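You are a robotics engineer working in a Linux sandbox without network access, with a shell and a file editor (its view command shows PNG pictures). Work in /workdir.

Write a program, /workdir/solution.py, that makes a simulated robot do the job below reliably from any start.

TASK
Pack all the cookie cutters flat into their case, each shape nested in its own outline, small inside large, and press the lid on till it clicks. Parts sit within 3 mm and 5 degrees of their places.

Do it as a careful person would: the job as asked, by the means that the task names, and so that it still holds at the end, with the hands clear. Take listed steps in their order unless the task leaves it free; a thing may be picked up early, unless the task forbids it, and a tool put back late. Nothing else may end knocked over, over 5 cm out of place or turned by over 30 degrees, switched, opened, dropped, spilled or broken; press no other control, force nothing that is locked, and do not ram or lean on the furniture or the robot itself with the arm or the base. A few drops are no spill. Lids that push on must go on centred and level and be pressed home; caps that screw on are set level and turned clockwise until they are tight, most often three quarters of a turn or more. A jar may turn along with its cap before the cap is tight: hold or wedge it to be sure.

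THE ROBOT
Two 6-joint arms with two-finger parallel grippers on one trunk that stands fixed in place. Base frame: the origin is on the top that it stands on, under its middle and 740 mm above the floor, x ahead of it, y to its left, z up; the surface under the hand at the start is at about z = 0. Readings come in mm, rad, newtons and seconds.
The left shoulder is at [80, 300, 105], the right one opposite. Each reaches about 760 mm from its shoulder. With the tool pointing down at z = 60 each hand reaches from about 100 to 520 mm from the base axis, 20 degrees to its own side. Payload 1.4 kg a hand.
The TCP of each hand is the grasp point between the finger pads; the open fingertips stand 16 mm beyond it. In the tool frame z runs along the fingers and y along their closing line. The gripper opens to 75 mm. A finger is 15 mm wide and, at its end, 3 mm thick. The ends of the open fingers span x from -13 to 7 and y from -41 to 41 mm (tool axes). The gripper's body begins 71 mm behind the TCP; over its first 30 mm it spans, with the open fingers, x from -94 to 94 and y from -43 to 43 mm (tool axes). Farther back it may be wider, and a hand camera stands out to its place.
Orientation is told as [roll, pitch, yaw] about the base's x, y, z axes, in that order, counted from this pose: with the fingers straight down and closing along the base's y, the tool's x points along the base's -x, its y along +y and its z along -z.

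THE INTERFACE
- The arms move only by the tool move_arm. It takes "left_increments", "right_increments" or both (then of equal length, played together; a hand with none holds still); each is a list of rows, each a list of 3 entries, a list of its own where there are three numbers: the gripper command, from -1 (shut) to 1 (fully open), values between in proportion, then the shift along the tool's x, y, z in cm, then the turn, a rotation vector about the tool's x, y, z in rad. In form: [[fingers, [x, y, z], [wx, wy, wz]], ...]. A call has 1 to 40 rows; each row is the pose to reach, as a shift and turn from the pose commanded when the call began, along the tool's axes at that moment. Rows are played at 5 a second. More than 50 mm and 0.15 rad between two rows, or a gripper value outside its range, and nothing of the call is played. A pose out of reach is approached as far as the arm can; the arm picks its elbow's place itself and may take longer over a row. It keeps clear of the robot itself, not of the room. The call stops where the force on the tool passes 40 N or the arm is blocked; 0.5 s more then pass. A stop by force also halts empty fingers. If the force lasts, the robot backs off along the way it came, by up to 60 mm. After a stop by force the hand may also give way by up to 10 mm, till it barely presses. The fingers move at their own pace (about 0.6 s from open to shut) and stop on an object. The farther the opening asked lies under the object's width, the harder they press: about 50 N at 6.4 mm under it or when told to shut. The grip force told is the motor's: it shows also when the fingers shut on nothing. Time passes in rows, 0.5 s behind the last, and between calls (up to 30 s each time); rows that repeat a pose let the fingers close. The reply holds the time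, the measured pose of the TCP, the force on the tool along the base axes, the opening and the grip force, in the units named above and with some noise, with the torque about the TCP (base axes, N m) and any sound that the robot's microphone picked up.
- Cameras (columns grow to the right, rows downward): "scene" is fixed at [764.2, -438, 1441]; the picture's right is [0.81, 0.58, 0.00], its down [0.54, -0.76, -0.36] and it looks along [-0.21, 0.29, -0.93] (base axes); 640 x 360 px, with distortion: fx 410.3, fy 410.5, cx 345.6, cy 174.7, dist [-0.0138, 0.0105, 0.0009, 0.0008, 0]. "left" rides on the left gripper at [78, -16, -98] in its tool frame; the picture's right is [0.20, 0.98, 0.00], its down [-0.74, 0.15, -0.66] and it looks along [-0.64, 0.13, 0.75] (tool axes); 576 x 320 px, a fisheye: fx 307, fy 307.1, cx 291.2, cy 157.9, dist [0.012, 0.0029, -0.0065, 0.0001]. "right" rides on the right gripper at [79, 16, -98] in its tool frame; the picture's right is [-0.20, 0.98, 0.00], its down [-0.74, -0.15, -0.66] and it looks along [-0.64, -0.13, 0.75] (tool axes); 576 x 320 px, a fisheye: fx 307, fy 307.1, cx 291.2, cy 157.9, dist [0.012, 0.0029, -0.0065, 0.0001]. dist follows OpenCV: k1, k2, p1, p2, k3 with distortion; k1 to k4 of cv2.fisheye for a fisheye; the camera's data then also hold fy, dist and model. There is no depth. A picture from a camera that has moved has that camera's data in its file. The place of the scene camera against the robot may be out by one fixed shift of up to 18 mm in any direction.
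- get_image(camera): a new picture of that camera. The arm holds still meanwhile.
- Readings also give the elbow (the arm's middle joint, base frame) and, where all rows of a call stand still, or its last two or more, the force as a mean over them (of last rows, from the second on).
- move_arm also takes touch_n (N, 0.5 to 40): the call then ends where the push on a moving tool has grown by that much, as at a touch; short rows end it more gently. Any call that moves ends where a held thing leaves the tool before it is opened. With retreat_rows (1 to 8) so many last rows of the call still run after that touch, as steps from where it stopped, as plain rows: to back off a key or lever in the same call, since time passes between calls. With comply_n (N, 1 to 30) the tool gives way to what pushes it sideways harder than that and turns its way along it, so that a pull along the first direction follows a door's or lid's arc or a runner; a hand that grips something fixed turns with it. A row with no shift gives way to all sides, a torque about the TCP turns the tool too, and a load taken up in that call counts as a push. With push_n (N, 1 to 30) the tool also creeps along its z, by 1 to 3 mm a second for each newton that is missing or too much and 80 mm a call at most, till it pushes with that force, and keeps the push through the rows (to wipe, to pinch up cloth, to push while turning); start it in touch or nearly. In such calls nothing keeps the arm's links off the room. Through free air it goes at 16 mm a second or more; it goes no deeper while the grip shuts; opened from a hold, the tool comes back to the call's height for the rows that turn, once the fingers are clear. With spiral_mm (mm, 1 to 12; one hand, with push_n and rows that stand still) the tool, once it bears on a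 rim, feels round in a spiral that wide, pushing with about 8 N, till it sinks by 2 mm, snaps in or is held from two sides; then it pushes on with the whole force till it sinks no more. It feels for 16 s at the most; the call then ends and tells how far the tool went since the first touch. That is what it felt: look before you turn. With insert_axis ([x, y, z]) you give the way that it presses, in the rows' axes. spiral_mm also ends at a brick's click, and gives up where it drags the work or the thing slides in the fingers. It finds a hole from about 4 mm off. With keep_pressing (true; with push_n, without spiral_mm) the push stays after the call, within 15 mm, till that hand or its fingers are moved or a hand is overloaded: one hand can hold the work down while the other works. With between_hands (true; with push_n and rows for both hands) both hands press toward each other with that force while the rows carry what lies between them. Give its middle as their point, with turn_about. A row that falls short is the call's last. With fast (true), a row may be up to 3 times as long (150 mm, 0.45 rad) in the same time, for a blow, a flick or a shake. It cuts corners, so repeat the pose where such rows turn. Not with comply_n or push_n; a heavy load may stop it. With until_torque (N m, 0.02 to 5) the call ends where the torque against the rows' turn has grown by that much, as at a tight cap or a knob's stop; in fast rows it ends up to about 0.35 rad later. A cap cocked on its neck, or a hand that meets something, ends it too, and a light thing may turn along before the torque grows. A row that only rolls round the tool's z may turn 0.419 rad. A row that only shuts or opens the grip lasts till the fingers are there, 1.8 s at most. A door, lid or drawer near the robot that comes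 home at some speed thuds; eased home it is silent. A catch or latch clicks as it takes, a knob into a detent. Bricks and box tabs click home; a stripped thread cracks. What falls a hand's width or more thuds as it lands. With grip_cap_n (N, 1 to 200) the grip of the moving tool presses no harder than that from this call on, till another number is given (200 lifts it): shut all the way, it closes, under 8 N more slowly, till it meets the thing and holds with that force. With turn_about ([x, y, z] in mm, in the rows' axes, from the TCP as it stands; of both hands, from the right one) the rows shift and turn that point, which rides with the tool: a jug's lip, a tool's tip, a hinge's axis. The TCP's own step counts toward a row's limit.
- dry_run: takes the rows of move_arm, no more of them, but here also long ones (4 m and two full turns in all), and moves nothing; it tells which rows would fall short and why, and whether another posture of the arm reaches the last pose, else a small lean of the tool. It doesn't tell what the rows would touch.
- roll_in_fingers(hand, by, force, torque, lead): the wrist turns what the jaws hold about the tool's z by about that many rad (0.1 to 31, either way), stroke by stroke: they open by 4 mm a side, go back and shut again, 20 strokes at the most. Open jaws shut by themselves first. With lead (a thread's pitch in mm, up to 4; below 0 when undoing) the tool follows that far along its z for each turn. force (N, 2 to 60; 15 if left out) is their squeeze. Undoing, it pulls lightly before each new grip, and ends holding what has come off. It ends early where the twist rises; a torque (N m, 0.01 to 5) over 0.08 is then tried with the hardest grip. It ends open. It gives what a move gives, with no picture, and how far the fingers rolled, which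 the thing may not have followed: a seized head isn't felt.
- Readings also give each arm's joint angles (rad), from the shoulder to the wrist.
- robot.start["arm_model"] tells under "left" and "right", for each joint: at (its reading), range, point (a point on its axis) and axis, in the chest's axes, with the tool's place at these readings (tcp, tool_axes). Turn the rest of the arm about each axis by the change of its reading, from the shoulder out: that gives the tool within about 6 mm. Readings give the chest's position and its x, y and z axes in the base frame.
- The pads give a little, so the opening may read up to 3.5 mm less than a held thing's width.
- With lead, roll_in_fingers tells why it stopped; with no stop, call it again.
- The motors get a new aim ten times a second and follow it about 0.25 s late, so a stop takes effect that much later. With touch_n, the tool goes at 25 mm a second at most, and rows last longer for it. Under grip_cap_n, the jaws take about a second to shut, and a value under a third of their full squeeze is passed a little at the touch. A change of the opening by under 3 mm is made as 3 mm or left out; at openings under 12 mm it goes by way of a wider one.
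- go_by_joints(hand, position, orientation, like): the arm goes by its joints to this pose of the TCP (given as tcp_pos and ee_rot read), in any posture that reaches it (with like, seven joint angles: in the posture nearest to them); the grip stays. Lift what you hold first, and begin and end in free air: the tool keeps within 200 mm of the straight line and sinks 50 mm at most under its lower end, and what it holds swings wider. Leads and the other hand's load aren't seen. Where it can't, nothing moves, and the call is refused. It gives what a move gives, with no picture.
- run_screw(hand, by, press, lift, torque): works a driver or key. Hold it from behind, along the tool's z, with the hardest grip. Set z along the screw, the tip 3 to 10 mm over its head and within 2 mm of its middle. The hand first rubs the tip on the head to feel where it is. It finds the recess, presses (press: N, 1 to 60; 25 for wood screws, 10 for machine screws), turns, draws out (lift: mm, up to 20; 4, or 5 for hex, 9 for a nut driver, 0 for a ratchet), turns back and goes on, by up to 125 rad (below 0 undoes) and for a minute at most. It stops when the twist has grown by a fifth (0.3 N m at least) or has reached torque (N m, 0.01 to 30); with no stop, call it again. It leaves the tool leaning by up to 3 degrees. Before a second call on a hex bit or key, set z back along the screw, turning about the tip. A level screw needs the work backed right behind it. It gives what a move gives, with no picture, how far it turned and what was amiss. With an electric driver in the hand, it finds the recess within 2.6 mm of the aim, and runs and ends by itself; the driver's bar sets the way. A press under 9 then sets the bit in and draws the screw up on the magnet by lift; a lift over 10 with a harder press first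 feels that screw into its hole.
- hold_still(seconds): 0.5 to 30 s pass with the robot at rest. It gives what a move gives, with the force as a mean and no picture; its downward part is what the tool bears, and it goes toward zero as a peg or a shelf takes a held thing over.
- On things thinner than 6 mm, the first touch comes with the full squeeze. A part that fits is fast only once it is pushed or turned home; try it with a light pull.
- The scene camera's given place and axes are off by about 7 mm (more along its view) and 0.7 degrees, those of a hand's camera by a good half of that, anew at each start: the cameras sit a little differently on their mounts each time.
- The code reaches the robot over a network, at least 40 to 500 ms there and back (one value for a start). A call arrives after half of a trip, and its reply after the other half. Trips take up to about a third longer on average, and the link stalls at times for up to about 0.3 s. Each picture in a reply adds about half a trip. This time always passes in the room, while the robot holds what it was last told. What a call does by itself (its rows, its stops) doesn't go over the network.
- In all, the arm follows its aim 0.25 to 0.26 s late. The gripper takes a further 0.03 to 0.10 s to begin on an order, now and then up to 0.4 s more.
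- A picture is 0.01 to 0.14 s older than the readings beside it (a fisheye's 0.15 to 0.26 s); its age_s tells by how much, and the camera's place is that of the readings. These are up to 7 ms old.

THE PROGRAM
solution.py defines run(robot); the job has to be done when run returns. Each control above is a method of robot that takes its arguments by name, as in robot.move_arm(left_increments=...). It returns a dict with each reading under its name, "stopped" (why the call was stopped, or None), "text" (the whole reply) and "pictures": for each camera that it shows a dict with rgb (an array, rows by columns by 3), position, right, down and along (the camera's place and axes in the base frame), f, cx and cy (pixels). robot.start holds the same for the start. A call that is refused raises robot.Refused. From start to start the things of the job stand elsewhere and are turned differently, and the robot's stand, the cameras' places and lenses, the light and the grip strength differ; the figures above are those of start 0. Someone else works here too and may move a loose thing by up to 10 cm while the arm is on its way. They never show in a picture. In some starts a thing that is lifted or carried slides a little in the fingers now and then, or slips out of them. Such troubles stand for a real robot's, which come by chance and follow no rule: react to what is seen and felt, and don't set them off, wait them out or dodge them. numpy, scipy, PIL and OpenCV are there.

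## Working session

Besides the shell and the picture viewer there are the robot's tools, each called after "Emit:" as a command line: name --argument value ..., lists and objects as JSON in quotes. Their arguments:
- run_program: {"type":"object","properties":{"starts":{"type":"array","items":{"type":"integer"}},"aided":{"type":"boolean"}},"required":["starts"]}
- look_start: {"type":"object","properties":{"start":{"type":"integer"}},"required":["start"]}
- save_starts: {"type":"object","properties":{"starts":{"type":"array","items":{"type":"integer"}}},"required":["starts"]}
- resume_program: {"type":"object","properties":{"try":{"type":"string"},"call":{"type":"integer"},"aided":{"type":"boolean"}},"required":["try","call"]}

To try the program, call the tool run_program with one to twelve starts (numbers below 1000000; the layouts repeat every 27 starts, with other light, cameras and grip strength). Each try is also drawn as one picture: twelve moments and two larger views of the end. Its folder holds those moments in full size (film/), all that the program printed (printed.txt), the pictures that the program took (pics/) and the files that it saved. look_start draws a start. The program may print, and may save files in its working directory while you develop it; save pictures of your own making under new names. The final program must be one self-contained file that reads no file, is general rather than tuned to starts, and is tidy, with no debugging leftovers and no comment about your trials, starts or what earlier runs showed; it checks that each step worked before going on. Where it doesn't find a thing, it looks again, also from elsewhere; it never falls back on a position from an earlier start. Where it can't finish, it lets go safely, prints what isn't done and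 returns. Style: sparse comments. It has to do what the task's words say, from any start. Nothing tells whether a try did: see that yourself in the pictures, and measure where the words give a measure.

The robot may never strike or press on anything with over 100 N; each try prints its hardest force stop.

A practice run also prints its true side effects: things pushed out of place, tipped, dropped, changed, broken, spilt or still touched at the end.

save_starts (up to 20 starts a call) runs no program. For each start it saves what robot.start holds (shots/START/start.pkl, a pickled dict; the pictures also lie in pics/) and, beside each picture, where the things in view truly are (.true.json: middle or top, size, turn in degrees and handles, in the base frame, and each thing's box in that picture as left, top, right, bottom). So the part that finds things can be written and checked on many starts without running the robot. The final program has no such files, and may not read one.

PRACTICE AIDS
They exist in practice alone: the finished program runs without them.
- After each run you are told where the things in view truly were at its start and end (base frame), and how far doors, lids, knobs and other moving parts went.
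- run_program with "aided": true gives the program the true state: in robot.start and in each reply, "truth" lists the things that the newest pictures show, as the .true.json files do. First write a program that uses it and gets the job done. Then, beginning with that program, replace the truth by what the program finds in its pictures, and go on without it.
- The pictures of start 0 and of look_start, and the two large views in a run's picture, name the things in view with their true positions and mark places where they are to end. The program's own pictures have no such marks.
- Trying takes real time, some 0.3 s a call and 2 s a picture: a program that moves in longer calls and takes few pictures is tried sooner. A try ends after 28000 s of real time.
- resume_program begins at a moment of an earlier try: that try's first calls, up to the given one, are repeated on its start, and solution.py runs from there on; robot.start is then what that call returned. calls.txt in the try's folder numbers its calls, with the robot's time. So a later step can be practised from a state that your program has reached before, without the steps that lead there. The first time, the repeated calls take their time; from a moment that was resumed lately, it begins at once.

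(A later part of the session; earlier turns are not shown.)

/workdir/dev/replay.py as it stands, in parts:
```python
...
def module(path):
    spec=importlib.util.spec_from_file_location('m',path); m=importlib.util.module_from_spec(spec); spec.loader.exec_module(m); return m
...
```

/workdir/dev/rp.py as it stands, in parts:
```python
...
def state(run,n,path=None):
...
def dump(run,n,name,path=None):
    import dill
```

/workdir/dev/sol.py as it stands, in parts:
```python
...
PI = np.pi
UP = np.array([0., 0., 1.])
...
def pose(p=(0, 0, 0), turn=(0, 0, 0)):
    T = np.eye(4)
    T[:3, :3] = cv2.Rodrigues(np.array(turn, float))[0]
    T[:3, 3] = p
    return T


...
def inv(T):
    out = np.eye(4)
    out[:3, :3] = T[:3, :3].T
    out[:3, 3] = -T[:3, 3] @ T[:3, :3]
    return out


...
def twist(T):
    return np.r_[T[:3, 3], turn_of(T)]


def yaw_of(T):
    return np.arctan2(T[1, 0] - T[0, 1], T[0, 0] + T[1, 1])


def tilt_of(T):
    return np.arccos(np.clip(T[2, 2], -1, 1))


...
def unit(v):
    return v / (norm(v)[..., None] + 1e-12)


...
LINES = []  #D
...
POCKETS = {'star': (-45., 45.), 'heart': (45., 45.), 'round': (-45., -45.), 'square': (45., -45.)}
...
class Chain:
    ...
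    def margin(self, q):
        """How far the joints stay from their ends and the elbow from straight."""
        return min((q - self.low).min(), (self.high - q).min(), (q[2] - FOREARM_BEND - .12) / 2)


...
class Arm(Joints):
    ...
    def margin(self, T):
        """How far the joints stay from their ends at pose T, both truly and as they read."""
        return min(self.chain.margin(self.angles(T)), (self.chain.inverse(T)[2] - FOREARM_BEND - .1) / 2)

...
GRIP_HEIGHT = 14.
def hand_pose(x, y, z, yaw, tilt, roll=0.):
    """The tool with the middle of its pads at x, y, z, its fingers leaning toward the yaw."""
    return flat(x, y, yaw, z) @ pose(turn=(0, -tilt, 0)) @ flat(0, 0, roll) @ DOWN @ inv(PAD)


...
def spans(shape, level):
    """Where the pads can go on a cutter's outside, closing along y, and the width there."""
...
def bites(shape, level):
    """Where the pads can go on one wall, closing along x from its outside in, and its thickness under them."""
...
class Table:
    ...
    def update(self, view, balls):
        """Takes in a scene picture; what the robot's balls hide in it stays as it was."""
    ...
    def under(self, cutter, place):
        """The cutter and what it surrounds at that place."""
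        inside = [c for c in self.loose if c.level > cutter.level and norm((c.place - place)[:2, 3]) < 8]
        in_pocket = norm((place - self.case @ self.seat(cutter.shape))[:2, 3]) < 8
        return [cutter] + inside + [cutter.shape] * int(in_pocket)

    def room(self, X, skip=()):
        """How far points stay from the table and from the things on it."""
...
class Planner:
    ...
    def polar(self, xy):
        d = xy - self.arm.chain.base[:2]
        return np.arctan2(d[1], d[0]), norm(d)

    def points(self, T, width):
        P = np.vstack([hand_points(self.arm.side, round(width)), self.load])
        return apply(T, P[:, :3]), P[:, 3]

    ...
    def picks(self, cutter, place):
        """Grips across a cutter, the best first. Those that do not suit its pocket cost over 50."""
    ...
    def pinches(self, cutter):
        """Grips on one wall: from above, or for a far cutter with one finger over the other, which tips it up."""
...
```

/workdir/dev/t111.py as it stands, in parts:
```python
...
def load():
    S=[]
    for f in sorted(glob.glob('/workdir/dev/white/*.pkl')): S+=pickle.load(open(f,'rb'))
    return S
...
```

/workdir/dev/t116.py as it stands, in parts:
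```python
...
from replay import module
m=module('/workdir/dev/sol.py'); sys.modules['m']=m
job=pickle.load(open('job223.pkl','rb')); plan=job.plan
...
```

```bash
cd /workdir; cat src/80_lid.py src/90_run.py; cat dev/ed.py; cat dev/freeze.py dev/thaw.py dev/cont.py; cat dev/harness.py; cat dev/m1.py dev/m6.py dev/m7.py
```

```text
class Closer(Packer):
    """Fetches the lid and presses it on."""

    def __init__(self, robot):
        super().__init__(robot)
        self.clicked = False

    def see_lid(self, lid, view=None, wide=False):
        view, back = view or self.look(), inv(self.arm.camera())
        start, others = back @ lid.place, [(case_body(), back @ self.table.case)] if lid.place[2, 3] < 8 else []
        fit = view.fit(lid.body, start, (15, 15, 4, .03, .03, .1), ROUGH, others)
        for height, lean in ((0, .08), (17, .2), (CASE_RIM, .2)):
            if fit.good(.7, 50) and not (wide and height == 0):
                break
            starts = [view.slide(lid.body, back @ levelled(lid.place, height) @ flat(0, 0, turn), 60)
                      for turn in np.arange(-5, 6) * .14]
            fit = max([view.fit(lid.body, T, (25, 25, 15, lean, lean, .1), ROUGH, others * (height == 0)) for T in starts] + [fit],
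                      key=lambda f: f.count)
        log('lid', fit.share, fit.count, twist(inv(start) @ fit.place) * [1, 1, 1, 1e3, 1e3, 1e3])  #D
        if not fit.good(.55, 50):
            self.table.trust['lid'] = .35
            raise Trouble('the lid is not where it was')
        place = self.arm.camera() @ fit.place
        if tilt_of(place) < .08 and (place[2, 3] < 10 or gap(place, self.table.case)[0] > 200):
            self.arm.learn('thing', fit, wide)
            place = self.arm.camera() @ fit.place
            place = levelled(place, np.clip(place[2, 3], -3, 3))
        self.table.add(lid, place)

    def find_lid(self):
        table = self.table
        for attempt in range(4):
            if table.lid is not None:
                lid = Lid(table.lid)
                try:
                    self.see_lid(lid, self.go_and_look(apply(lid.place, LID_TOP * UP), attempt, heights=(110, 150, 200)), True)
                    return lid
                except Trouble as trouble:
                    print(f'Looking again: {trouble}.')
            self.stand_back(attempt)
        raise Trouble('the lid was not found')

    def draw_in(self, lid):
        """Pinches the rim of a far lid's knob and slides the lid nearer. False if this arm cannot."""
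        arm, plan, home = self.arm, self.plan, self.main.chain.base[:2]
        grip = self.reach(lid, lambda: (g for g in plan.knob_pinches(lid.place)[:8] if plan.lane(lid.place, g, home)),
                          self.see_lid)
        if grip is None:
            return False
        lane = plan.lane(lid.place, grip, home)
        if lane:
            self.shut(lid, grip, 12.)
            arm.follow([arm.angles(T) for T in lane], step=16, free=False)
            self.table.lid = levelled(arm.tool() @ grip.shut)
            log('dragged', self.table.lid[:2, 3], arm.width, arm.tool()[2, 3] - lane[-1][2, 3])  #D
        self.back_off(grip)
        self.climb()
        return True

    def fetch_lid(self):
        """Ends with the lid in a grip that suits the case."""
        for regrips in range(8):
            if self.held is not None:
                suits = tilt_of(self.grasp @ DOWN) < .38 and self.plan.lid_seats(inv(self.grasp)).min() < np.inf
                if self.attempts < 3 and (suits or regrips > 4):
                    return
                self.set_aside(lambda place: any(grip.cost < 50 for grip in self.plan.knob_grips(place)))
            if self.arm is not self.main:
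                self.change_arms()
            lid = self.find_lid()
            if self.pick(lid, lambda: self.plan.knob_grips(lid.place), self.see_lid) or self.draw_in(lid):
                continue
            if self.nearer_to_idle(lid):
                self.change_arms()
                lid = self.find_lid()
                if self.draw_in(lid):
                    continue
            raise Trouble('the lid is out of reach')
        raise Trouble('the lid could not be brought near')

    def sight_case(self, seat):
        """The held lid hides the case, so this looks at it from either side."""
        arm, plan = self.arm, self.plan
        arm.loosen()
        over, seen = raised(seat, 16) @ inv(self.grasp), 0
        for side in (1, -1):
            shifts = [np.r_[distance * unit_at(side * angle), 0] for distance in (190, 160, 220) for angle in (1.4, 1.1, 1.7, .7)]
            poses = [pose(levelled(over @ DOWN)[:3, :3] @ (shift * [-1, 1, 1])) @ over for shift in shifts]
            if self.go_to_first([T for T in poses if plan.rate(T, arm.width) < 4]):
                view = self.look()
                self.see_held(view)
                seen += self.see_case(view, wide=True) is not None
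        if not seen:
            raise Trouble('the case is not where it was')

    def seat_lid(self, attempt):
        """Hooks a lowered corner of the lid over the case, draws it against the walls and levels the lid."""
        arm, plan, table = self.arm, self.plan, self.table
        turns = [flat(0, 0, k * PI / 2, CASE_RIM) for k in range(4)]
        margins = np.array([arm.margin(table.case @ T @ inv(self.grasp)) for T in turns])
        turn = turns[np.argmin(np.minimum(plan.lid_seats(inv(self.grasp)), 99 - margins))]
        self.sight_case(table.case @ turn)
        seat = table.case @ turn
        ways = [np.r_[unit_at(PI / 4 + corner * PI / 2), 0] for corner in attempt + np.arange(4)]
        way = max(ways, key=lambda way: min(plan.clearance(arm.angles(seat @ pose(12 * way) @ inv(self.grasp))), 15))

        def lid_at(out, height, lean):
            return seat @ pose(out * way + height * UP, lean * np.cross(UP, way))

        if not self.go_to_first([lid_at(9, 20, .06) @ inv(self.grasp)]):
            raise Trouble('there is no clear way to the case')
        self.see_held(self.look())
        self.move([arm.angles(lid_at(9, 6, .06) @ inv(self.grasp))], step=8)
        arm.heard, tolerance = '', np.array([1.2, 1.2, 1, .012, .012, .006])
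        for goal in (lid_at(9, 1.5, .06), lid_at(2, 1.5, .06)):
            arm.trim(self.grasp, goal, tolerance)
            log('seat', arm.miss(self.grasp, goal) * [1, 1, 1, 1e3, 1e3, 1e3])  #D
        for goal in (lid_at(-4, 1, .06), lid_at(-4, -3, .03), lid_at(-2, -8, 0)):
            self.move([arm.angles(goal @ inv(self.grasp))], step=4, free=False)
            log('seat', arm.miss(self.grasp, seat) * [1, 1, 1, 1e3, 1e3, 1e3])  #D
        return seat

    def press_lid(self, seat):
        """Settles the lid with a wiggle, then presses harder and harder till it clicks."""
        arm = self.arm

        def press(q, force, step):
            order = arm.pressed(q, force)
            arm.play(arm.spaced([arm.aim, order], step, False) + [order])
            log('press', force, arm.miss(self.grasp, seat) * [1, 1, 1, 1e3, 1e3, 1e3], arm.reply[arm.side + '_force'], arm.heard)  #D
            self.clicked = 'snap' in arm.heard or 'click' in arm.heard

        rest = arm.angles(raised(seat, -8) @ inv(self.grasp))
        for turn in (0, .03, -.03, 0):
            press(rest + [0, 0, 0, 0, 0, turn], 5, 6)
        seated, rest = arm.miss(self.grasp, seat)[2] < -6.5, arm.q
        for force in (14, 20, 26, 32, 38, 46, 56):
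            if seated and not self.clicked and arm.width > 20:
                press(rest, force, 9)
        arm.play(arm.spaced([arm.aim, arm.q], 14, False))
        if not self.clicked:
            raise Trouble('the lid did not click' if seated else 'the lid did not settle on the case')

    def close(self):
        if not self.clicked:
            self.fetch_lid()
            self.attempts += 1
            self.press_lid(self.seat_lid(len(self.plan.shunned)))
        if self.held is not None:
            self.let_go(50)
        self.climb()
        lid = Lid(raised(self.table.case, CASE_RIM - 11))
        self.see_lid(lid, self.go_and_look(apply(lid.place, LID_TOP * UP), len(self.plan.shunned), heights=(150, 200)))
        log('END', twist(inv(self.table.case) @ lid.place))  #D
        if gap(lid.place, self.table.case)[0] > 45 or tilt_of(lid.place) > .06:
            raise Trouble('the lid does not lie level on the case')


def run(robot):
    job = Closer(robot)
    try:
        job.persist(job.prepare, 3)
        job.pack()
        job.persist(job.close, 12)
        print('The cutters are packed and the lid has clicked shut.')
    except Trouble as trouble:
        job.let_go_safely()
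        left = [f'{SIZES[level]} {shape}' for level in range(4) for shape in job.table.missing(level)]
        print(f'Not done, as {trouble}. Not packed: {", ".join(left) or "none"}.',
              'The lid has clicked.' if job.clicked else 'The lid is not on.')
def sub(f,a,b,n=1):
    f='/workdir/src/'+f; s=open(f).read(); assert s.count(a)>=1,(f,a); open(f,'w').write(s.replace(a,b) if n==0 else s.replace(a,b,n))
def between(f,a,b,new):
    """replaces from the start of a up to the start of b"""
    f='/workdir/src/'+f; s=open(f).read(); i=s.index(a); j=s.index(b,i) if b else len(s); open(f,'w').write(s[:i]+new+s[j:])
"""freeze.py RUN N: program state after call N -> dev/frozen.py (for resume_program with dev/thaw.py)"""
from rp import *
import base64,zlib,os
run,n=sys.argv[1],int(sys.argv[2]); m,job,views=state(run,n); sys.modules['m']=m
job.robot=None
for a in (job.arm,job.idle): a.robot=None; a.reply={k:v for k,v in a.reply.items() if k!='pictures'}
job.table.top=None
os.makedirs('frozen',exist_ok=True)
open(f'frozen/{run}_{n}.py','w').write('FROZEN=%r\n'%base64.b64encode(zlib.compress(pickle.dumps(job))))
print(m.LINES[-3:])
LIMIT=1600
def thaw(robot):
    import base64,zlib,io
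    class U(pickle.Unpickler):
        def find_class(s,mod,name): return globals()[name] if mod=='m' else super().find_class(mod,name)
    job=U(io.BytesIO(zlib.decompress(base64.b64decode(FROZEN)))).load(); job.robot=job.arm.robot=job.idle.robot=robot
    return job
def truth(job,*names): return {t['name']:np.r_[t['centre'],t['yaw'],t['tilt']] for t in job.arm.reply.get('truth',[]) if any(n in t['name'] for n in names)}
def dev_main(robot):
    job=thaw(robot); job.survey(); job.pack(); job.persist(job.close,12); print('done')

import pickle, time, traceback
LOG=[]; LIMIT=900
class Spy:
    def __init__(s,robot): s.r=robot; s.start=robot.start; s.Refused=robot.Refused
    def __getattr__(s,name):
        def f(**kw):
            t=time.time()
            if len(LOG)>LIMIT: raise RuntimeError('call limit')
            try: r=getattr(s.r,name)(**kw)
            except s.Refused as e: LOG.append(dict(call=name,kw=kw,refused=str(e))); raise
            k=dict(r)
            if 'pictures' in k: k['pictures']={c:dict(p,rgb=cv2.imencode('.png',np.asarray(p['rgb']))[1]) for c,p in k['pictures'].items()}
            LOG.append(dict(call=name,kw=kw,r=k,dt=time.time()-t))
            if name=='get_image': log('#%d'%len(LOG),kw['camera'])
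            return r
        return f
real_run=run
def run(robot):
    t=time.time()
    try: dev_main(Spy(robot))
    except Exception: log(traceback.format_exc()); print(traceback.format_exc()[-200:])
    finally:
        print('calls',len(LOG),'real',round(time.time()-t))
        if True:
            pickle.dump((robot.start,LOG),open('log.pkl','wb')); open('log.txt','w').write('\n'.join(LINES))
LIMIT=1600
def dev_main(robot): real_run(robot)
LIMIT=1500
def truth_of(name):
    for e in LOG[::-1]:
        for t in e.get('r',{}).get('truth',[]):
            if t['name']==name: return t['centre'],t['tilt']
def dev_main(robot):
    global print
    import builtins; say=builtins.print; print=lambda *a:None
    job=Closer(robot); job.persist(job.prepare,3); table=job.table; res=[]
    spots=sorted(table.loose,key=lambda c:abs(job.plan.polar(c.place[:2,3])[1]-420))
    rng=np.random.default_rng(int(table.loose[0].place[0,3])%1000)
    for spot in spots[:7]:
        if len(LOG)>620: break
        try:
            job.survey()
            spot=min(table.loose,key=lambda c:norm((c.place-spot.place)[:2,3]))
            c=job.find_cutter(spot)
            if c is None: continue
            def grips():
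                return best_first([Grip(job.plan.rate(c.place@T@hand_pose(0,0,GRIP_HEIGHT,0,t),w+14,[c])+rng.random(),inv(T@hand_pose(0,0,GRIP_HEIGHT,0,t)),w,w+16) for T,w in spans(c.shape,c.level) for t in (.72,.79)])
            if not job.pick(c,grips,job.see_again): continue
            def rest():
                tool,P=inv(job.grasp),c.outline
                T=pose(turn=PI/2*unit(np.cross(UP,tool[:3,2])))
                return raised(T,1-apply(T,np.c_[P,P[:,0]*0])[:,2].min())
            job.lowest_rest=rest
            try: job.set_aside(lambda p:True)
            finally: del job.lowest_rest
            name=str(c); at=job.arm.tool()[:2,3]
            job.climb(); table.remove(c); table.add(Cutter(c.level,None),flat(*c.place[:2,3])); job.survey()
            before=truth_of(name); n=len(LOG); log('DRILL',name,before)
            if before[1]<60: continue
            count=[0]; lev=c.level; near=np.array(before[0][:2])
            def step():
                count[0]+=1
                if job.held is None:
                    s=min([x for x in table.loose if x.level==lev],key=lambda x:norm(x.place[:2,3]-near))
                    job.fetch(s)
                if job.held is None: raise Trouble('nothing taken')
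                job.set_aside(lambda p:True); job.climb(); job.survey()
            try: job.persist(step,5)
            except Trouble as e: log('GAVE UP',e)
            after=truth_of(name); res.append(f"{name[:2]}{name.split()[1][:2]} n{count[0]} t{after[1]}"); log('RESULT',name,count[0],n,len(LOG),before,after)
        except Trouble as e:
            log('SETUP trouble',e)
            try:
                job.recover(1)
                if job.held: job.set_aside(lambda p:True)
            except Trouble: pass
    print=say; print("; ".join(res))
LIMIT=700
def truth_of(name):
    for e in LOG[::-1]:
        for t in e.get('r',{}).get('truth',[]):
            if t['name']==name: return t['centre'],t['tilt']
def dev_main(robot):
    """parks cutters against the pole's foot or the case wall by pushing, then fetches them"""
    job=Closer(robot); job.persist(job.prepare,3); table=job.table; res=[]; plan=job.plan
    for trial in range(3):
        try:
            job.survey()
            goal=np.array([15.,0]) if trial!=1 else table.case[:2,3]
            spot=min([s for s in table.loose if s.place[1,3]<40 and s.place[0,3]>60],key=lambda c:norm(c.place[:2,3]-goal))
            c=job.find_cutter(spot)
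            if c is None: continue
            name=str(c); at=c.place[:2,3]; way=unit(goal-at); h=np.arctan2(way[1],way[0])
            if trial!=1: length=norm(goal-at)-40-c.radius*.85+12
            else: length=next(d for d in range(300) if table.covers(at+d*way,c.radius*.8))+10
            def shoves(cutter):
                found=[]
                for yaw,tilt,flip in itertools.product(np.arange(8)*PI/4,(.1,.4,.7),(0,PI)):
                    T=hand_pose(*at-(c.radius+12)*way,12,yaw,tilt,h-yaw+flip); end=flat(*length*way)@T
                    found.append(Grip(plan.rate(T,20)+plan.rate(end,20,[c]),inv(T)@c.place,0,20,inv(end)@c.place))
                return best_first(found)
            plan.shoves=shoves
            try: ok=job.shove(c)
            except Trouble: ok=True; job.recover(1)
            finally: del plan.shoves
            if not ok: res.append('no setup'); continue
            job.survey(); before=truth_of(name); log('DRILL',name,before); count=[0]; lev=c.level
            if trial==2:
                c=job.find_cutter(c); job.shove(c); job.survey(); res.append(f'forced {before[0]} -> {truth_of(name)}'); continue
            def step():
                count[0]+=1
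                if job.held is None:
                    s=min([x for x in table.loose if x.level==lev],key=lambda x:norm(x.place[:2,3]-truth_of(name)[0][:2]))
                    job.fetch(s)
                if job.held is None: return False
                done=str(job.held)==name
                job.set_aside(lambda p:True); job.climb(); job.survey()
                if job.arm is not job.main: job.change_arms()
                return done
            for _ in range(4):
                if job.persist(step,5): break
            plan=job.plan
            res.append(f"{name[:2]}{name.split()[1][:2]} {before[0]} n{count[0]} {truth_of(name)}")
        except Trouble as e:
            res.append(f'trouble {e}'); job.recover(1); plan=job.plan
    print('; '.join(res))
```

```bash
cd /workdir; cat dev/rp.py; grep -n "TROUBLE\|^spot\|^pick\|PHANTOM" runs/056_start276/log.txt | tail -50 | cut -c1-170
```

```text
import sys,pickle,numpy as np,cv2
from replay import *
def state(run,n,path=None):
    m=module(path or f'/workdir/runs/{run}/solution.py'); R=Replay(run,n); keep=[]
    init=m.Worker.__init__
    def spy(self,robot): keep.append(self); init(self,robot)
    m.Worker.__init__=spy
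    look=m.Arm.look; views=[]
    def l(self,**kw):
        v=look(self,**kw); v.cam=self.camera(); v.n=R.k; views.append(v); del views[:-6]; return v
    m.Arm.look=l
    try: m.dev_main(R)
    except R.End: pass
    return m,keep[0],views
def dump(run,n,name,path=None):
    import dill
1075:spot 2 [548.5 -79.1] 13.00 heart 0.24 18
1076:PHANTOM small blue cutter [548.5 -79.1]
1083:spot 2 [497.8 -85. ] 0.00 heart 0.91 79
1086:TROUBLE there is no clear way to the small heart cutter 
1093:spot 2 [547.5 -79.2] 0.00 heart 0.20 16
1094:spot 2 [547.5 -79.2] 13.00 heart 0.17 14
1099:spot 2 [547.5 -79.2] 0.00 heart 0.42 32
1100:spot 2 [547.5 -79.2] 13.00 heart 0.18 14
1105:spot 2 [547.5 -79.2] 0.00 heart 0.93 75
1106:TROUBLE there is no clear way to the small heart cutter 
1113:spot 2 [547.2 -80.7] 0.00 heart 0.23 19
1114:spot 2 [547.2 -80.7] 13.00 heart 0.20 15
1119:spot 2 [547.2 -80.7] 0.00 heart 0.81 44
1120:TROUBLE there is no clear way to the small heart cutter 
1128:spot 2 [545.2 -74.5] 0.00 heart 0.72 38
1129:spot 2 [545.2 -74.5] 13.00 heart 0.76 69
1130:TROUBLE there is no clear way to the small heart cutter 
1138:spot 2 [535.8 -81.6] 0.00 heart 0.73 35
1139:TROUBLE there is no clear way to the small heart cutter 
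1147:spot 2 [540.3 -61.7] 0.00 heart 0.93 78
1148:TROUBLE there is no clear way to the small heart cutter 
1157:spot 2 [545.7 -79.3] 0.00 heart 0.29 22
1158:spot 2 [545.7 -79.3] 13.00 heart 0.22 17
1163:spot 2 [545.7 -79.3] 0.00 heart 0.95 82
1164:TROUBLE there is no clear way to the small heart cutter 
1172:spot 2 [546.9 -80. ] 0.00 heart 0.96 77
1173:TROUBLE there is no clear way to the small heart cutter 
1181:spot 2 [545.4 -79.5] 0.00 heart 0.26 20
1182:spot 2 [545.4 -79.5] 13.00 heart 0.25 19
1187:spot 2 [545.4 -79.5] 0.00 heart 0.22 20
1188:spot 2 [545.4 -79.5] 13.00 heart 0.95 80
1189:TROUBLE there is no clear way to the small heart cutter 
1197:spot 2 [546.4 -79.6] 0.00 heart 0.87 86
1198:TROUBLE there is no clear way to the small heart cutter 
1206:spot 2 [546.  -79.3] 0.00 heart 0.22 17
1207:spot 2 [546.  -79.3] 13.00 heart 0.36 32
1212:spot 2 [546.  -79.3] 0.00 heart 0.91 78
1213:TROUBLE there is no clear way to the small heart cutter 
1221:spot 2 [547.6 -80.8] 0.00 heart 0.80 66
1222:TROUBLE there is no clear way to the small heart cutter 
1230:spot 2 [550.5 -78.1] 0.00 heart 0.24 18
1231:spot 2 [550.5 -78.1] 13.00 heart 0.24 18
1236:spot 2 [550.5 -78.1] 0.00 heart 0.19 8
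1237:spot 2 [550.5 -78.1] 13.00 heart 0.74 56
1238:pick small heart cutter [546.5 -77.8  28.7] cost 54.42 q [ 279.5 1074.6  546.9 1211.4 -641.6 -525.4] tilt 0.79 53.48
1245:TROUBLE the small heart cutter is not where it was 
1253:spot 2 [546.5 -77.8] 0.00 heart 0.29 12
1254:spot 2 [546.5 -77.8] 13.00 heart 0.74 56
1255:pick small heart cutter [545.2 -77.9  29.7] cost 55.97 q [ 281.5 1054.2  581.2 1192.2 -633.  -508.1] tilt 0.79 53.48
1262:TROUBLE the small heart cutter is not where it was 
```

```bash
cd /workdir; sed -n '1086,1106p;1228,1262p' runs/056_start276/log.txt | cut -c1-170; cat src/30_view.py
```

```text
TROUBLE there is no clear way to the small heart cutter 
#702 scene
survey 0 0 0 0 1 1 1he 2 [-16.4 -29.3]
follow [ -7.4  19.2 -20.8   6.9  -5.3  -3.6] [ 1  1  1 -1  1  1]
#706 right
tip 1.01 [-0.2  0.6] True [-1.5 -2.1 -1.8]
tip 0.58 [23.6 26.4] False [-1.5 -2.1 -1.8]
spot 2 [547.5 -79.2] 0.00 heart 0.20 16
spot 2 [547.5 -79.2] 13.00 heart 0.17 14
follow [ 2.6  0.6 -1.9 -5.  -2.3 -2.1] [-1  1 -1  1 -1  1]
#711 right
tip 0.89 [ 0.2 -0.2] False [-1.5 -2.1 -1.8]
tip 1.09 [-0.1 -0.3] True [-1.5 -2.  -1.9]
spot 2 [547.5 -79.2] 0.00 heart 0.42 32
spot 2 [547.5 -79.2] 13.00 heart 0.18 14
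follow [ 1.4  8.7 -2.7 -1.2 -4.9  0. ] [-1 -1  1  1 -1 -1]
#715 right
tip 1.01 [0.2 0.2] True [-1.5 -2.1 -1.9]
tip 0.86 [0.4 0.6] False [-1.5 -2.1 -1.9]
spot 2 [547.5 -79.2] 0.00 heart 0.93 75
TROUBLE there is no clear way to the small heart cutter 
tip 1.00 [ 0.1 -0.3] True [-1.5 -2.1 -1.9]
tip 1.10 [-0.1  0.2] True [-1.5 -2.1 -1.9]
spot 2 [550.5 -78.1] 0.00 heart 0.24 18
spot 2 [550.5 -78.1] 13.00 heart 0.24 18
follow [-2.  -2.   5.9 -2.9  2.9 -3. ] [ 1  1  1 -1  1 -1]
#822 right
tip 1.10 [ 0.1 -0.2] True [-1.5 -2.1 -1.9]
tip 0.62 [14.6  7.5] False [-1.5 -2.1 -1.9]
spot 2 [550.5 -78.1] 0.00 heart 0.19 8
spot 2 [550.5 -78.1] 13.00 heart 0.74 56
pick small heart cutter [546.5 -77.8  28.7] cost 54.42 q [ 279.5 1074.6  546.9 1211.4 -641.6 -525.4] tilt 0.79 53.48
follow [ -0.6  26.9 -52.9  27.4   4.9   0.2] [-1  1 -1  1 -1  1]
#826 right
tip 0.96 [ 0.4 -0.4] True [-1.6 -2.3 -2. ]
tip 1.07 [-0.8  0.4] True [-1.4 -2.1 -2.3]
again 0.11 8 [-1.   1.8  0.8 20.4 44.4 49.1]
again 0.32 24 [ -2.1  -5.8  -9.2 -75.   36.9 -64.6]
TROUBLE the small heart cutter is not where it was 
follow [ 8.8 10.1 -7.1 -6.9  0.9 10.7] [ 1 -1  1  1  1  1]
#830 scene
survey 0 0 0 0 1 1 1he 2 [-16.3 -29. ]
follow [-0.5 -7.1 -0.1  7.6  5.7  6.3] [-1  1  1 -1  1 -1]
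#834 right
tip 1.08 [0.1 0.2] True [-1.3 -2.1 -2.2]
tip 0.62 [21.4 24.5] False [-1.3 -2.1 -2.2]
spot 2 [546.5 -77.8] 0.00 heart 0.29 12
spot 2 [546.5 -77.8] 13.00 heart 0.74 56
pick small heart cutter [545.2 -77.9  29.7] cost 55.97 q [ 281.5 1054.2  581.2 1192.2 -633.  -508.1] tilt 0.79 53.48
follow [ -0.3 -10.5  10.3  -9.2   1.3  -2.2] [-1  1 -1  1 -1  1]
#838 right
tip 0.84 [0.2 0.3] False [-1.3 -2.1 -2.2]
tip 1.07 [-0.6 -0.4] True [-1.4 -1.9 -2.4]
again 0.18 14 [ 6.7 -8.5 -6.5 19.8  4.4 98.5]
again 0.34 23 [ -2.1  -8.1 -10.5 -73.9  35.5 -73.7]
TROUBLE the small heart cutter is not where it was 
# ---------------------------------------------------------------- pictures

BLUR, PALM_ROW = 1.15, 270


class View:
    """A picture with its camera. Poses of things are told in the camera's frame."""

    def __init__(self, picture):
        self.rgb = np.asarray(picture['rgb'], np.float32)
        self.size = np.array(self.rgb.shape[1::-1])
        self.focal = np.array([picture['f'], picture.get('fy', picture['f'])])
        self.centre = np.array([picture['cx'], picture['cy']])
        self.dist = np.r_[picture.get('dist', []), np.zeros(5)]
        self.fisheye = picture.get('model') == 'fisheye'
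        u, _, vt = np.linalg.svd(np.array([picture[k] for k in ('right', 'down', 'along')]).T)
        self.told = pose(picture['position'])
        self.told[:3, :3] = u @ vt
        self.blocked = np.zeros(self.rgb.shape[:2], np.float32)
        self.mount, self.slot = np.eye(4), 0.

    def pixel(self, X):
        k = self.dist
        if self.fisheye:
            r = norm(X[..., :2]) + 1e-9
            a = np.arctan2(r, X[..., 2])
            s = np.minimum(a * a, 2.)
            a = a * (1 + s * (k[0] + s * (k[1] + s * (k[2] + s * k[3]))))
            return X[..., :2] * (a / r)[..., None] * self.focal + self.centre
        x, y = X[..., 0] / X[..., 2], X[..., 1] / X[..., 2]
        s = x * x + y * y
        g = 1 + s * (k[0] + s * (k[1] + s * k[4]))
        return np.stack([x * g + 2 * k[2] * x * y + k[3] * (s + 2 * x * x),
                         y * g + 2 * k[3] * x * y + k[2] * (s + 2 * y * y)], -1) * self.focal + self.centre

    def ray(self, uv):
        m = (np.asarray(uv, float) - self.centre) / self.focal
        for _ in range(6):
            r = norm(m)[..., None] + 1e-9
            X = np.concatenate([m * np.sin(r) / r, np.cos(r)] if self.fisheye else [m, r * 0 + 1], -1)
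            m = m + (uv - self.pixel(X)) / self.focal
        return unit(X)

    def on_plane(self, camera, uv, z):
        d = self.ray(uv) @ camera[:3, :3].T
        return camera[:3, 3] + d * (z - camera[2, 3]) / np.minimum(d[..., 2:], -1e-3)

    def inside(self, uv, margin=0):
        return ((uv > margin) & (uv < self.size - 1 - margin)).all(-1)

    def paint(self, solids, corner=(0, 0), size=None, zoom=1):
        """Mask of convex solids, each given by its corners."""
        mask = np.zeros(np.array(self.size if size is None else size)[::-1] * zoom, np.uint8)
        for uv in ((self.pixel(np.asarray(solids)) - corner + .5) * zoom - .5) * 16:
            cv2.fillConvexPoly(mask, cv2.convexHull(uv.round().astype(np.int32)), 1, cv2.LINE_8, 4)
        return mask

    def samples(self, body, T, others=()):
        """The body's edge samples in open view: numbers, pixels and outward normals."""
        i, out = body.visible(inv(T)[:3, 3])
        X = apply(T, body.points[i])
        uv = self.pixel(X)
        n = unit(self.pixel(X + .1 * body.tangent[i] @ T[:3, :3].T) - uv)[:, ::-1] * [1, -1]
        out = out @ T[:3, :3].T
        n *= np.sign(dot(self.pixel(X + .1 * out) - uv, n))[:, None]
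        ok = self.inside(uv, 4)
        between_fingers = (np.abs(apply(self.mount, X)[:, 1]) < self.slot) & (uv[:, 1] < PALM_ROW)
        ok[ok] = between_fingers[ok] | (self.blocked[tuple(uv[ok, ::-1].round().astype(int).T)] == 0)
        for other, place in others:
            back = inv(place)
            for side in (-1.3, 1.3):
                ok[ok] = ~other.hides(back[:3, 3], apply(back, (X + side * out)[ok]), .99)
        return i[ok], uv[ok], n[ok]

    def edges(self, body, T, reach, others=(), glossy=False):
        """Seeks each sample's edge along its normal, up to reach pixels away."""
        i, uv, n = self.samples(body, T, others)
        if len(i) < 8:
            return i[:0], uv[:0], n[:0], len(i)
        band = body.width[i] > 0
        side = apply(T, body.points[i] + body.face[i] * body.width[i, None] / 2)
        half = np.where(band, np.maximum(np.abs(dot(self.pixel(side) - uv, n)), .9), 0)
        shifts = np.arange(-reach - .5, reach + .51, .5)
        steps = np.arange(-reach - 7, reach + 7.01, .5)
        line = uv[:, None] + steps[:, None] * n[:, None]
        across = (n[:, ::-1] * [1, -1])[:, None]
        profile = sum(cv2.remap(self.rgb, (line + k * across).astype(np.float32), None, cv2.INTER_CUBIC,
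                                borderMode=cv2.BORDER_REPLICATE) for k in (-1, 0, 1)) / 3
        slope = np.gradient(profile, .5, axis=1)
        x = (steps - shifts[:, None]).astype(np.float32)
        outer, inner = (np.exp(-.5 * ((x - h[:, None, None].astype(np.float32)) / BLUR) ** 2) @ slope / 2
                        for h in (half, -half))
        overlap = np.exp(-(np.maximum(half, .9) / BLUR) ** 2)[:, None]
        power = dot(outer, outer)
        both = (power + dot(inner, inner) - 2 * overlap * dot(outer, inner)) / (1 - overlap ** 2)
        power = np.where(band[:, None], both, power)
        gate = ramp(-dot(outer, body.hue[i][:, None]) / np.sqrt(power + 1), 0, .33)
        if band.any():
            middle = profile[band, 13:-13]
            bright = likeness(middle, body.colour) * middle.max(-1)
            gate[band] = (bright / np.maximum(bright.max(1, keepdims=True), 50)) ** 3
            if glossy:
                pale, k = profile[band].min(-1), np.arange(13, len(steps) - 13)
                aside = np.minimum(2 * half[band] + 4, 13).astype(int)[:, None]
                glare = pale[:, k] - np.maximum(*(np.take_along_axis(pale, k + way * aside, 1) for way in (-1, 1)))
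                gate[band] = np.maximum(gate[band], .8 * ramp(glare, 15, 45) * ramp(pale[:, k], 90, 140))
                if body.colour == 'white':  # it may be darker than what lies behind it
                    gate = np.maximum(gate, .6)
        peak = (power[:, 1:-1] >= power[:, :-2]) & (power[:, 1:-1] > power[:, 2:])
        score = peak * (np.sqrt(power) * gate * np.exp(-.5 * (shifts / reach) ** 2))[:, 1:-1]
        j, k = score.argmax(1) + 1, np.arange(len(i))
        a, b, c = power[k, j - 1], power[k, j], power[k, j + 1]
        shift = shifts[j] + np.clip(.25 * (a - c) / (a - 2 * b + c - 1e-6), -.5, .5)
        ok = score.max(1) > 6
        return i[ok], (uv + shift[:, None] * n)[ok], n[ok], len(i)

    def fit(self, body, T, spread, reaches=(6, 4, 3, 2, 2), others=()):
        """Fits the body's pose to its edges, starting from T, which is good to spread in its own axes."""
        fit = self.fit_edges(body, T, spread, reaches, others, False)
        if fit.share < .85 and body.width.any():
            glossy = self.fit_edges(body, T, spread, reaches, others, True)
            return glossy if glossy.share > fit.share + .04 else fit
        return fit

    def fit_edges(self, body, T, spread, reaches, others, glossy):
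        start, prior = T, np.diag(1 / np.array(spread, float) ** 2)
        for reach in reaches:
            i, uv, n, count = self.edges(body, T, reach, others, glossy)
            if len(i) < 8:
                return Fit(start, 0., 0, prior)
            P = body.points[i]
            for _ in range(3):
                miss = dot(self.pixel(apply(T, P)) - uv, n)
                G = (dot(self.pixel(apply(T, P + .01 * np.eye(3)[:, None])) - uv, n) - miss).T / .01
                J = np.c_[G, np.cross(P, G)]
                weight = 1 / ((reach / 5) ** 2 + miss ** 2) / 2
                H = (J.T * weight) @ J + prior
                d = -np.linalg.solve(H, J.T @ (weight * miss) + prior @ twist(inv(start) @ T))
                T = T @ pose(d[:3], d[3:])
        good = int((np.abs(miss) < .7).sum())
        return Fit(T, good / count, good, H)

    def slide(self, body, T, reach, others=()):
        """T swung about the camera to where the body's outline meets most edges."""
        i, uv, n = self.samples(body, T, others)
        keep = (body.width[i] == 0) | (dot(inv(T)[:3, 3] - body.points[i], body.face[i]) < 0)
        i, uv, n = i[keep], uv[keep], n[keep]
        span = np.arange(-reach, reach + 1, 2.)
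        grid = np.stack(np.meshgrid(span, span), -1).reshape(-1, 2)
        score = np.zeros(len(grid))
        for hue in np.unique(body.hue[i], axis=0):
            k = (body.hue[i] == hue).all(1)
            plane = cv2.GaussianBlur(self.rgb @ -hue.astype(np.float32), (0, 0), 2)
            slope = np.dstack(np.gradient(plane)[::-1]) * (1 - self.blocked[..., None])
            seen = cv2.remap(slope, (uv[k][:, None] + grid).astype(np.float32), None, cv2.INTER_LINEAR)
            score += np.clip(dot(seen, n[k][:, None]), -8, 8).sum(0)
        middle = uv.mean(0) if len(uv) else self.centre
        return pose(turn=np.cross(self.ray(middle), self.ray(middle + grid[score.argmax()]))) @ T

    def guess_cutters(self, camera, level, shapes, near, radius, foot, covers):
        """Shapes and poses whose silhouettes match the level's colour around a point, the best first."""
        scale, half = 1.5, 48
        span = np.arange(-radius // scale - half, radius // scale + half + 1) * scale
        grid = near + np.stack(np.meshgrid(span, span), -1)
        X = apply(inv(camera), np.dstack([grid, grid[..., 0] * 0 + foot + HEIGHT]))
        uv = self.pixel(X).astype(np.float32)
        shown = self.inside(uv) & (cv2.remap(self.blocked, uv, None, cv2.INTER_NEAREST) == 0) & ~covers(grid)
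        ink = (likeness(cv2.remap(self.rgb, uv, None, cv2.INTER_LINEAR), COLOURS[level]) * shown).astype(np.float32)
        balance = np.float32(1.5 * ink - .5 * shown)
        aside = norm(grid - near)[half:-half, half:-half] / radius
        shrink, middle = HEIGHT / (camera[2, 3] - foot), near
        for _ in range(2):
            guesses = []
            for shape in shapes:
                for yaw in np.arange(0, 2 * PI / SYMMETRY[shape] - .01, PI / 12):
                    top = grown(outline_of(shape, level), -1) @ flat(0, 0, yaw)[:2, :2].T
                    rings = [top + s * shrink * (camera[:2, 3] - middle - top) for s in np.linspace(0, 1, 14)]
                    rings = [np.int32((ring / scale + half) * 16) for ring in rings]
                    mask = cv2.polylines(np.zeros((2 * half + 1,) * 2, np.uint8), rings, True, 1, 2, shift=4)
                    halo = np.float32(cv2.dilate(mask, np.ones((11, 11), np.uint8)) - mask)
                    score = (cv2.matchTemplate(balance, np.float32(mask), cv2.TM_CCORR)
                             - cv2.matchTemplate(ink, halo, cv2.TM_CCORR)) / mask.sum() - .15 * aside
                    at = grid[half:-half, half:-half].reshape(-1, 2)[score.argmax()]
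                    guesses.append((score.max(), shape, flat(*at, yaw, foot)))
            guesses.sort(key=lambda guess: -guess[0])
            middle = guesses[0][2][:2, 3]
        return [guess[1:] for guess in guesses if guess[0] > max(.1, guesses[0][0] - .25)]

    def guess_leaning(self, camera, level, shapes, near, radius, foot):
        """The same for a cutter that leans on something or lies on its side, going by its patch of colour."""
        ink, clear = np.uint8(likeness(self.rgb, COLOURS[level]) > .4), np.uint8(self.blocked == 0)
        _, labels, stats, middles = cv2.connectedComponentsWithStats(cv2.dilate(ink, None))
        aside = norm(self.on_plane(camera, middles, foot + HEIGHT)[:, :2] - near) + 1e4 / stats[:, 4]
        aside[0] = radius + 30
        if not aside.argmin():
            return []
        patch, middle, guesses = ink * (labels == aside.argmin()), middles[aside.argmin()], []
        turns = np.vstack([circle(.3, 6), circle(.6, 12), circle(.9, 14), circle(PI / 2, 24)])
        for shape, turn in itertools.product(shapes, turns):
            P = grown(outline_of(shape, level), -1)
            walls = np.stack([np.c_[np.roll(P, k, 0), np.full(len(P), z)] for k in (0, 1) for z in (0, HEIGHT)], 1)
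            for yaw in np.arange(0, 2 * PI / SYMMETRY[shape] - .01, PI / 10):
                T = pose(turn=np.r_[turn, 0]) @ flat(0, 0, yaw, -HEIGHT / 2)
                z, at = foot - apply(T, walls)[..., 2].min(), middle
                for _ in range(2):
                    place = pose(self.on_plane(camera, at, z)) @ T
                    mask = cv2.dilate(self.paint(apply(inv(camera) @ place, walls)), None) & clear
                    sums = cv2.moments(mask)
                    at = at + middle - np.array([sums['m10'], sums['m01']]) / max(sums['m00'], 1)
                guesses.append((np.count_nonzero(mask & patch) / np.count_nonzero(mask | patch), shape, place))
        return [guess[1:] for guess in sorted(guesses, key=lambda guess: -guess[0])]


class Fit:
    def __init__(self, place, share, count, information):
        self.place, self.share, self.count, self.information = place, share, count, information

    def good(self, share=.55, count=30):
        return self.share >= share and self.count >= count


def best_fit(fits, count=30):
    return max(fits, key=lambda fit: fit.share * (fit.count > count))
```

```bash
cd /workdir/dev; cat pics.py; python3 pics.py 056_start276 /tmp/a.png 715 826; cat > t130.py <<'E'
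from rp import *
import pickle
m,job,views=state('056_start276',716)
sys.modules['m']=m
job.robot=None
for a in (job.arm,job.idle): a.robot=None; a.reply={k:v for k,v in a.reply.items() if k!='pictures'}
pickle.dump(job,open('/tmp/job276.pkl','wb'))
print(m.LINES[-5:])
E
time python3 t130.py
```

```text
"""pics.py RUN out n1 n2 ...: contact sheet of the pictures of those calls, with truth of a name"""
import pickle,sys,cv2,numpy as np
run,out=sys.argv[1:3]; ns=[int(a) for a in sys.argv[3:] if a.isdigit()]; name=[a for a in sys.argv[3:] if not a.isdigit()]
st,L=pickle.load(open(f'/workdir/runs/{run}/log.pkl','rb')); ims=[]
for n in ns:
    r=L[n-1]['r']
    for c,p in r['pictures'].items():
        im=cv2.imdecode(p['rgb'],1)[...,::-1].copy(); im=cv2.resize(im,(576,320))
        cv2.putText(im,str(n),(5,20),0,.7,(255,255,255),2); ims.append(im)
    for t in r.get('truth',[]):
        if name and name[0] in t['name']: print(n,t['name'],t['centre'],t['yaw'],t['tilt'])
while len(ims)%2: ims.append(ims[0]*0)
cv2.imwrite(out,np.vstack([np.hstack(ims[k:k+2]) for k in range(0,len(ims),2)]))
Trying again: the arm was stopped.
Trying again: the medium heart cutter could not be lined up.
Trying again: the small heart cutter does not show in its pocket.
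Trying again: there is no clear way to the small heart cutter.
Trying again: there is no clear way to the small heart cutter.
Trying again: there is no clear way to the small heart cutter.
Trying again: there is no clear way to the small heart cutter.
Trying again: there is no clear way to the small heart cutter.
Trying again: there is no clear way to the small heart cutter.
Trying again: there is no clear way to the small heart cutter.
Trying again: there is no clear way to the small heart cutter.
Trying again: there is no clear way to the small heart cutter.
Trying again: there is no clear way to the small heart cutter.
Trying again: there is no clear way to the small heart cutter.
Trying again: there is no clear way to the small heart cutter.
Trying again: there is no clear way to the small heart cutter.
Trying again: there is no clear way to the small heart cutter.
Trying again: there is no clear way to the small heart cutter.
Trying again: there is no clear way to the small heart cutter.
['tip 1.01 [0.2 0.2] True [-1.5 -2.1 -1.9]', 'tip 0.86 [0.4 0.6] False [-1.5 -2.1 -1.9]', 'spot 2 [547.5 -79.2] 0.00 heart 0.93 75', 'TROUBLE there is no clear way to the small heart cutter ', 'survey 0 0 0 0 1 1 1he 2 [-16.4 -29.6]']
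real	2m21.459s
user	2m21.667s
sys	0m0.252s
```

View /tmp/a.png

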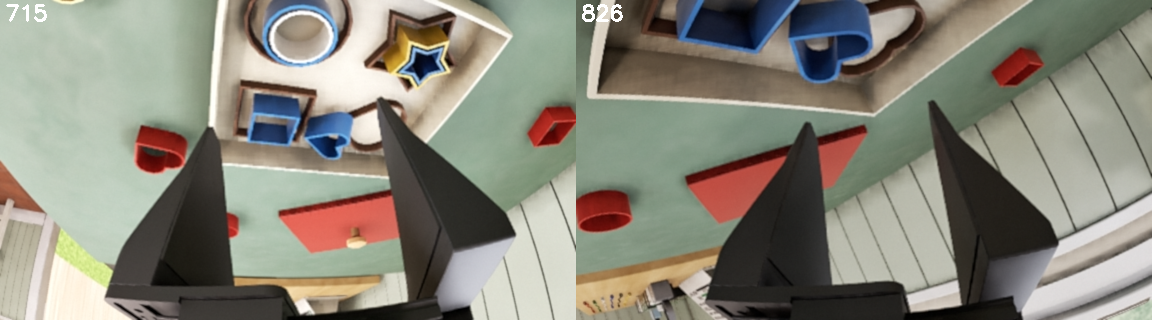

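```bash
cd /workdir/dev; cat replay.py | head -40; cat > t131.py <<'E'
from replay import *
import sys,pickle
m=module('/workdir/dev/sol.py'); sys.modules['m']=m
globals().update({k:v for k,v in vars(m).items() if not k.startswith('__')})
job=pickle.load(open('/tmp/job276.pkl','rb')); t=job.table; plan=job.plan
c=[c for c in t.loose if c.level==2][0]; c.shape='heart'
print('place',c.place[:3,3].round(1),np.degrees(tilt_of(c.place)),'in case',twist(inv(t.case)@c.place).round(2), plan.polar(c.place[:2,3]))
print([(str(o),o.place[:2,3].round()) for o in t.loose])
print(len(plan.picks(c,c.place)),len(plan.pinches(c)))
skip=t.under(c,c.place)
def why(T,w):
    X,want=plan.points(T,w); out=[]
    out.append(plan.arm.margin(T)); out.append((t.room(X,skip)-want).min()); out.append((t.room(X,skip+['case'])-want).min()); out.append((t.room(X,skip+list(POCKETS))-want).min())
    return np.round(out,2)
for T,w in spans('heart',2):
    for tilt in (-.3,0,.3,.54,.72):
        P=c.place@T@hand_pose(0,0,GRIP_HEIGHT,0,tilt)
        if plan.arm.margin(P)>-.1: print('span',round(yaw_of(T),2),tilt,why(P,w+14))
for wall,th in bites('heart',2):
  for side in (-1,1):
    for up in (0,.3):
        turn=up*unit(np.cross(UP,(c.place@wall)[2,:3]))
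        T=c.place@wall@pose((th/2,0,GRIP_HEIGHT+2),turn)@hand_pose(0,0,0,side*PI/2,0)
        print('bite',wall[:2,3].round(),side,up,why(T,14))
E
python3 t131.py
```

```text
"""python3 replay.py RUN [solution]: replays a run's replies through the present code"""
import sys,pickle,cv2,numpy as np,importlib.util
class Replay:
    replay=True
    class Refused(Exception): pass
    class End(BaseException): pass
    def __init__(s,run,until=None): s.start,s.L=pickle.load(open(f'/workdir/runs/{run}/log.pkl','rb')); s.k=0; s.until=until or len(s.L)
    def __getattr__(s,name):
        def f(**kw):
            if s.k>=s.until: raise s.End()
            e=s.L[s.k]; s.k+=1
            if e['call']!=name: print('DIVERGED at',s.k,e['call'],name); raise s.End()
            if 'refused' in e: raise s.Refused(e['refused'])
            return unpack(e['r'])
        return f
def unpack(r):
    r=dict(r)
    if 'pictures' in r: r['pictures']={c:dict(p,rgb=cv2.imdecode(p['rgb'],1)) for c,p in r['pictures'].items()}
    return r
def module(path):
    spec=importlib.util.spec_from_file_location('m',path); m=importlib.util.module_from_spec(spec); spec.loader.exec_module(m); return m
def until(run,n,path=None):
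    """state of the program just after call n"""
    m=module(path or f'/workdir/runs/{run}/solution.py'); R=Replay(run,n); keep=[]
    init=m.Worker.__init__
    def spy(self,robot): keep.append(self); init(self,robot)
    m.Worker.__init__=spy
    look=m.Arm.look; views=[]
    def l(self):
        v=look(self); v.cam=self.camera(); v.n=R.k; views.append(v); return v
    m.Arm.look=l
    try: m.dev_main(R)
    except R.End: pass
    except m.Trouble as e: print('trouble',e)
    return m,keep[0],views
place [547.2 -80.7   9.9] 18.327879949015763 in case [49.4  4.9  9.9  0.3  0.2  0.1] (np.float64(0.4228419917533409), np.float64(534.3517648093257))
[('large red cutter', array([  72., -144.])), ('large red cutter', array([486., 213.])), ('large red cutter', array([ 621., -234.])), ('large red cutter', array([ 810., -162.])), ('medium yellow cutter', array([ 336., -387.])), ('medium yellow cutter', array([ 423., -279.])), ('medium heart cutter', array([298.,  -1.])), ('small heart cutter', array([547., -81.]))]
0 0
span 0.79 0 [-0.1 -1.5 -0.9 -1.5]
span 0.79 0.3 [ 0.  -4.  -4.  -3.3]
span 0.79 0.54 [ 0.4 -8.  -8.  -4.4]
span 0.79 0.72 [  0.6 -11.4 -11.4  -9.3]
span 2.36 -0.3 [ 0.  -5.9 -5.9  3.2]
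span 2.36 0 [-0.1 -7.4 -7.4  1.2]
span -0.79 0 [-0.1 -9.8 -9.8 -2.1]
span -0.79 0.3 [ 0.  -6.1 -6.1  0.3]
span -0.79 0.54 [ 0.  -5.9 -5.9  1.7]
span -0.79 0.72 [ 0.1 -5.5 -5.5  0.7]
bite [19.  2.] -1 0 [-0.1 -0.6 12.6 -0.6]
bite [19.  2.] -1 0.3 [ 0.   1.2 16.2  1.2]
bite [19.  2.] 1 0 [-0.4  1.4  3.   1.4]
bite [19.  2.] 1 0.3 [-0.5  4.4  8.8  4.4]
bite [21. 15.] -1 0 [-0.1  3.6 14.7  3.6]
bite [21. 15.] -1 0.3 [-0.   5.4 19.2  5.4]
bite [21. 15.] 1 0 [-0.1 -0.8 11.2 -0.8]
bite [21. 15.] 1 0.3 [-0.   0.7 14.8  0.7]
bite [18. 18.] -1 0 [-0.2  6.  17.   6. ]
bite [18. 18.] -1 0.3 [-0.1  8.2 20.1  8.2]
bite [18. 18.] 1 0 [-0.1  0.3 17.6  0.3]
bite [18. 18.] 1 0.3 [-0.   2.  20.1  2. ]
bite [ 0. 18.] -1 0 [-0.8  7.8 12.8  7.8]
bite [ 0. 18.] -1 0.3 [-0.7 11.2 16.9 11.2]
bite [ 0. 18.] 1 0 [-0.1  8.2 12.3  8.2]
bite [ 0. 18.] 1 0.3 [-0.  11.3 16.7 11.3]
bite [-18.  18.] -1 0 [-0.8 11.4 11.4 11.4]
bite [-18.  18.] -1 0.3 [-0.9 14.2 14.2 14.2]
bite [-18.  18.] 1 0 [-0.1 11.4 12.8 11.4]
bite [-18.  18.] 1 0.3 [-0.  14.2 16.8 14.2]
bite [-21.  15.] -1 0 [-0.3  6.4  6.4 10.8]
bite [-21.  15.] -1 0.3 [-0.4 10.8 10.8 13.9]
bite [-21.  15.] 1 0 [-0.1 10.5 11.8 10.5]
bite [-21.  15.] 1 0.3 [-0.  13.9 15.2 13.9]
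bite [-19.   2.] -1 0 [-0.1  1.7  1.7  9.3]
bite [-19.   2.] -1 0.3 [-0.   3.4  3.4 11. ]
bite [-19.   2.] 1 0 [-0.1  4.2  4.2  8.5]
bite [-19.   2.] 1 0.3 [-0.1  7.2  7.2 10.9]
bite [ 9. -8.] -1 0 [-0.1  0.9  2.   0.9]
bite [ 9. -8.] -1 0.3 [0.  2.9 2.9 4.1]
bite [ 9. -8.] 1 0 [-0.5 -4.3 -4.3  1.1]
bite [ 9. -8.] 1 0.3 [-0.6 -0.7 -0.7  4.1]
bite [-9. -8.] -1 0 [-0.1 -7.  -7.   4.9]
bite [-9. -8.] -1 0.3 [-0.  -4.  -4.   6.9]
bite [-9. -8.] 1 0 [-0.1 -5.3 -5.3  4.2]
bite [-9. -8.] 1 0.3 [-0.  -3.4 -3.4  6.8]
```

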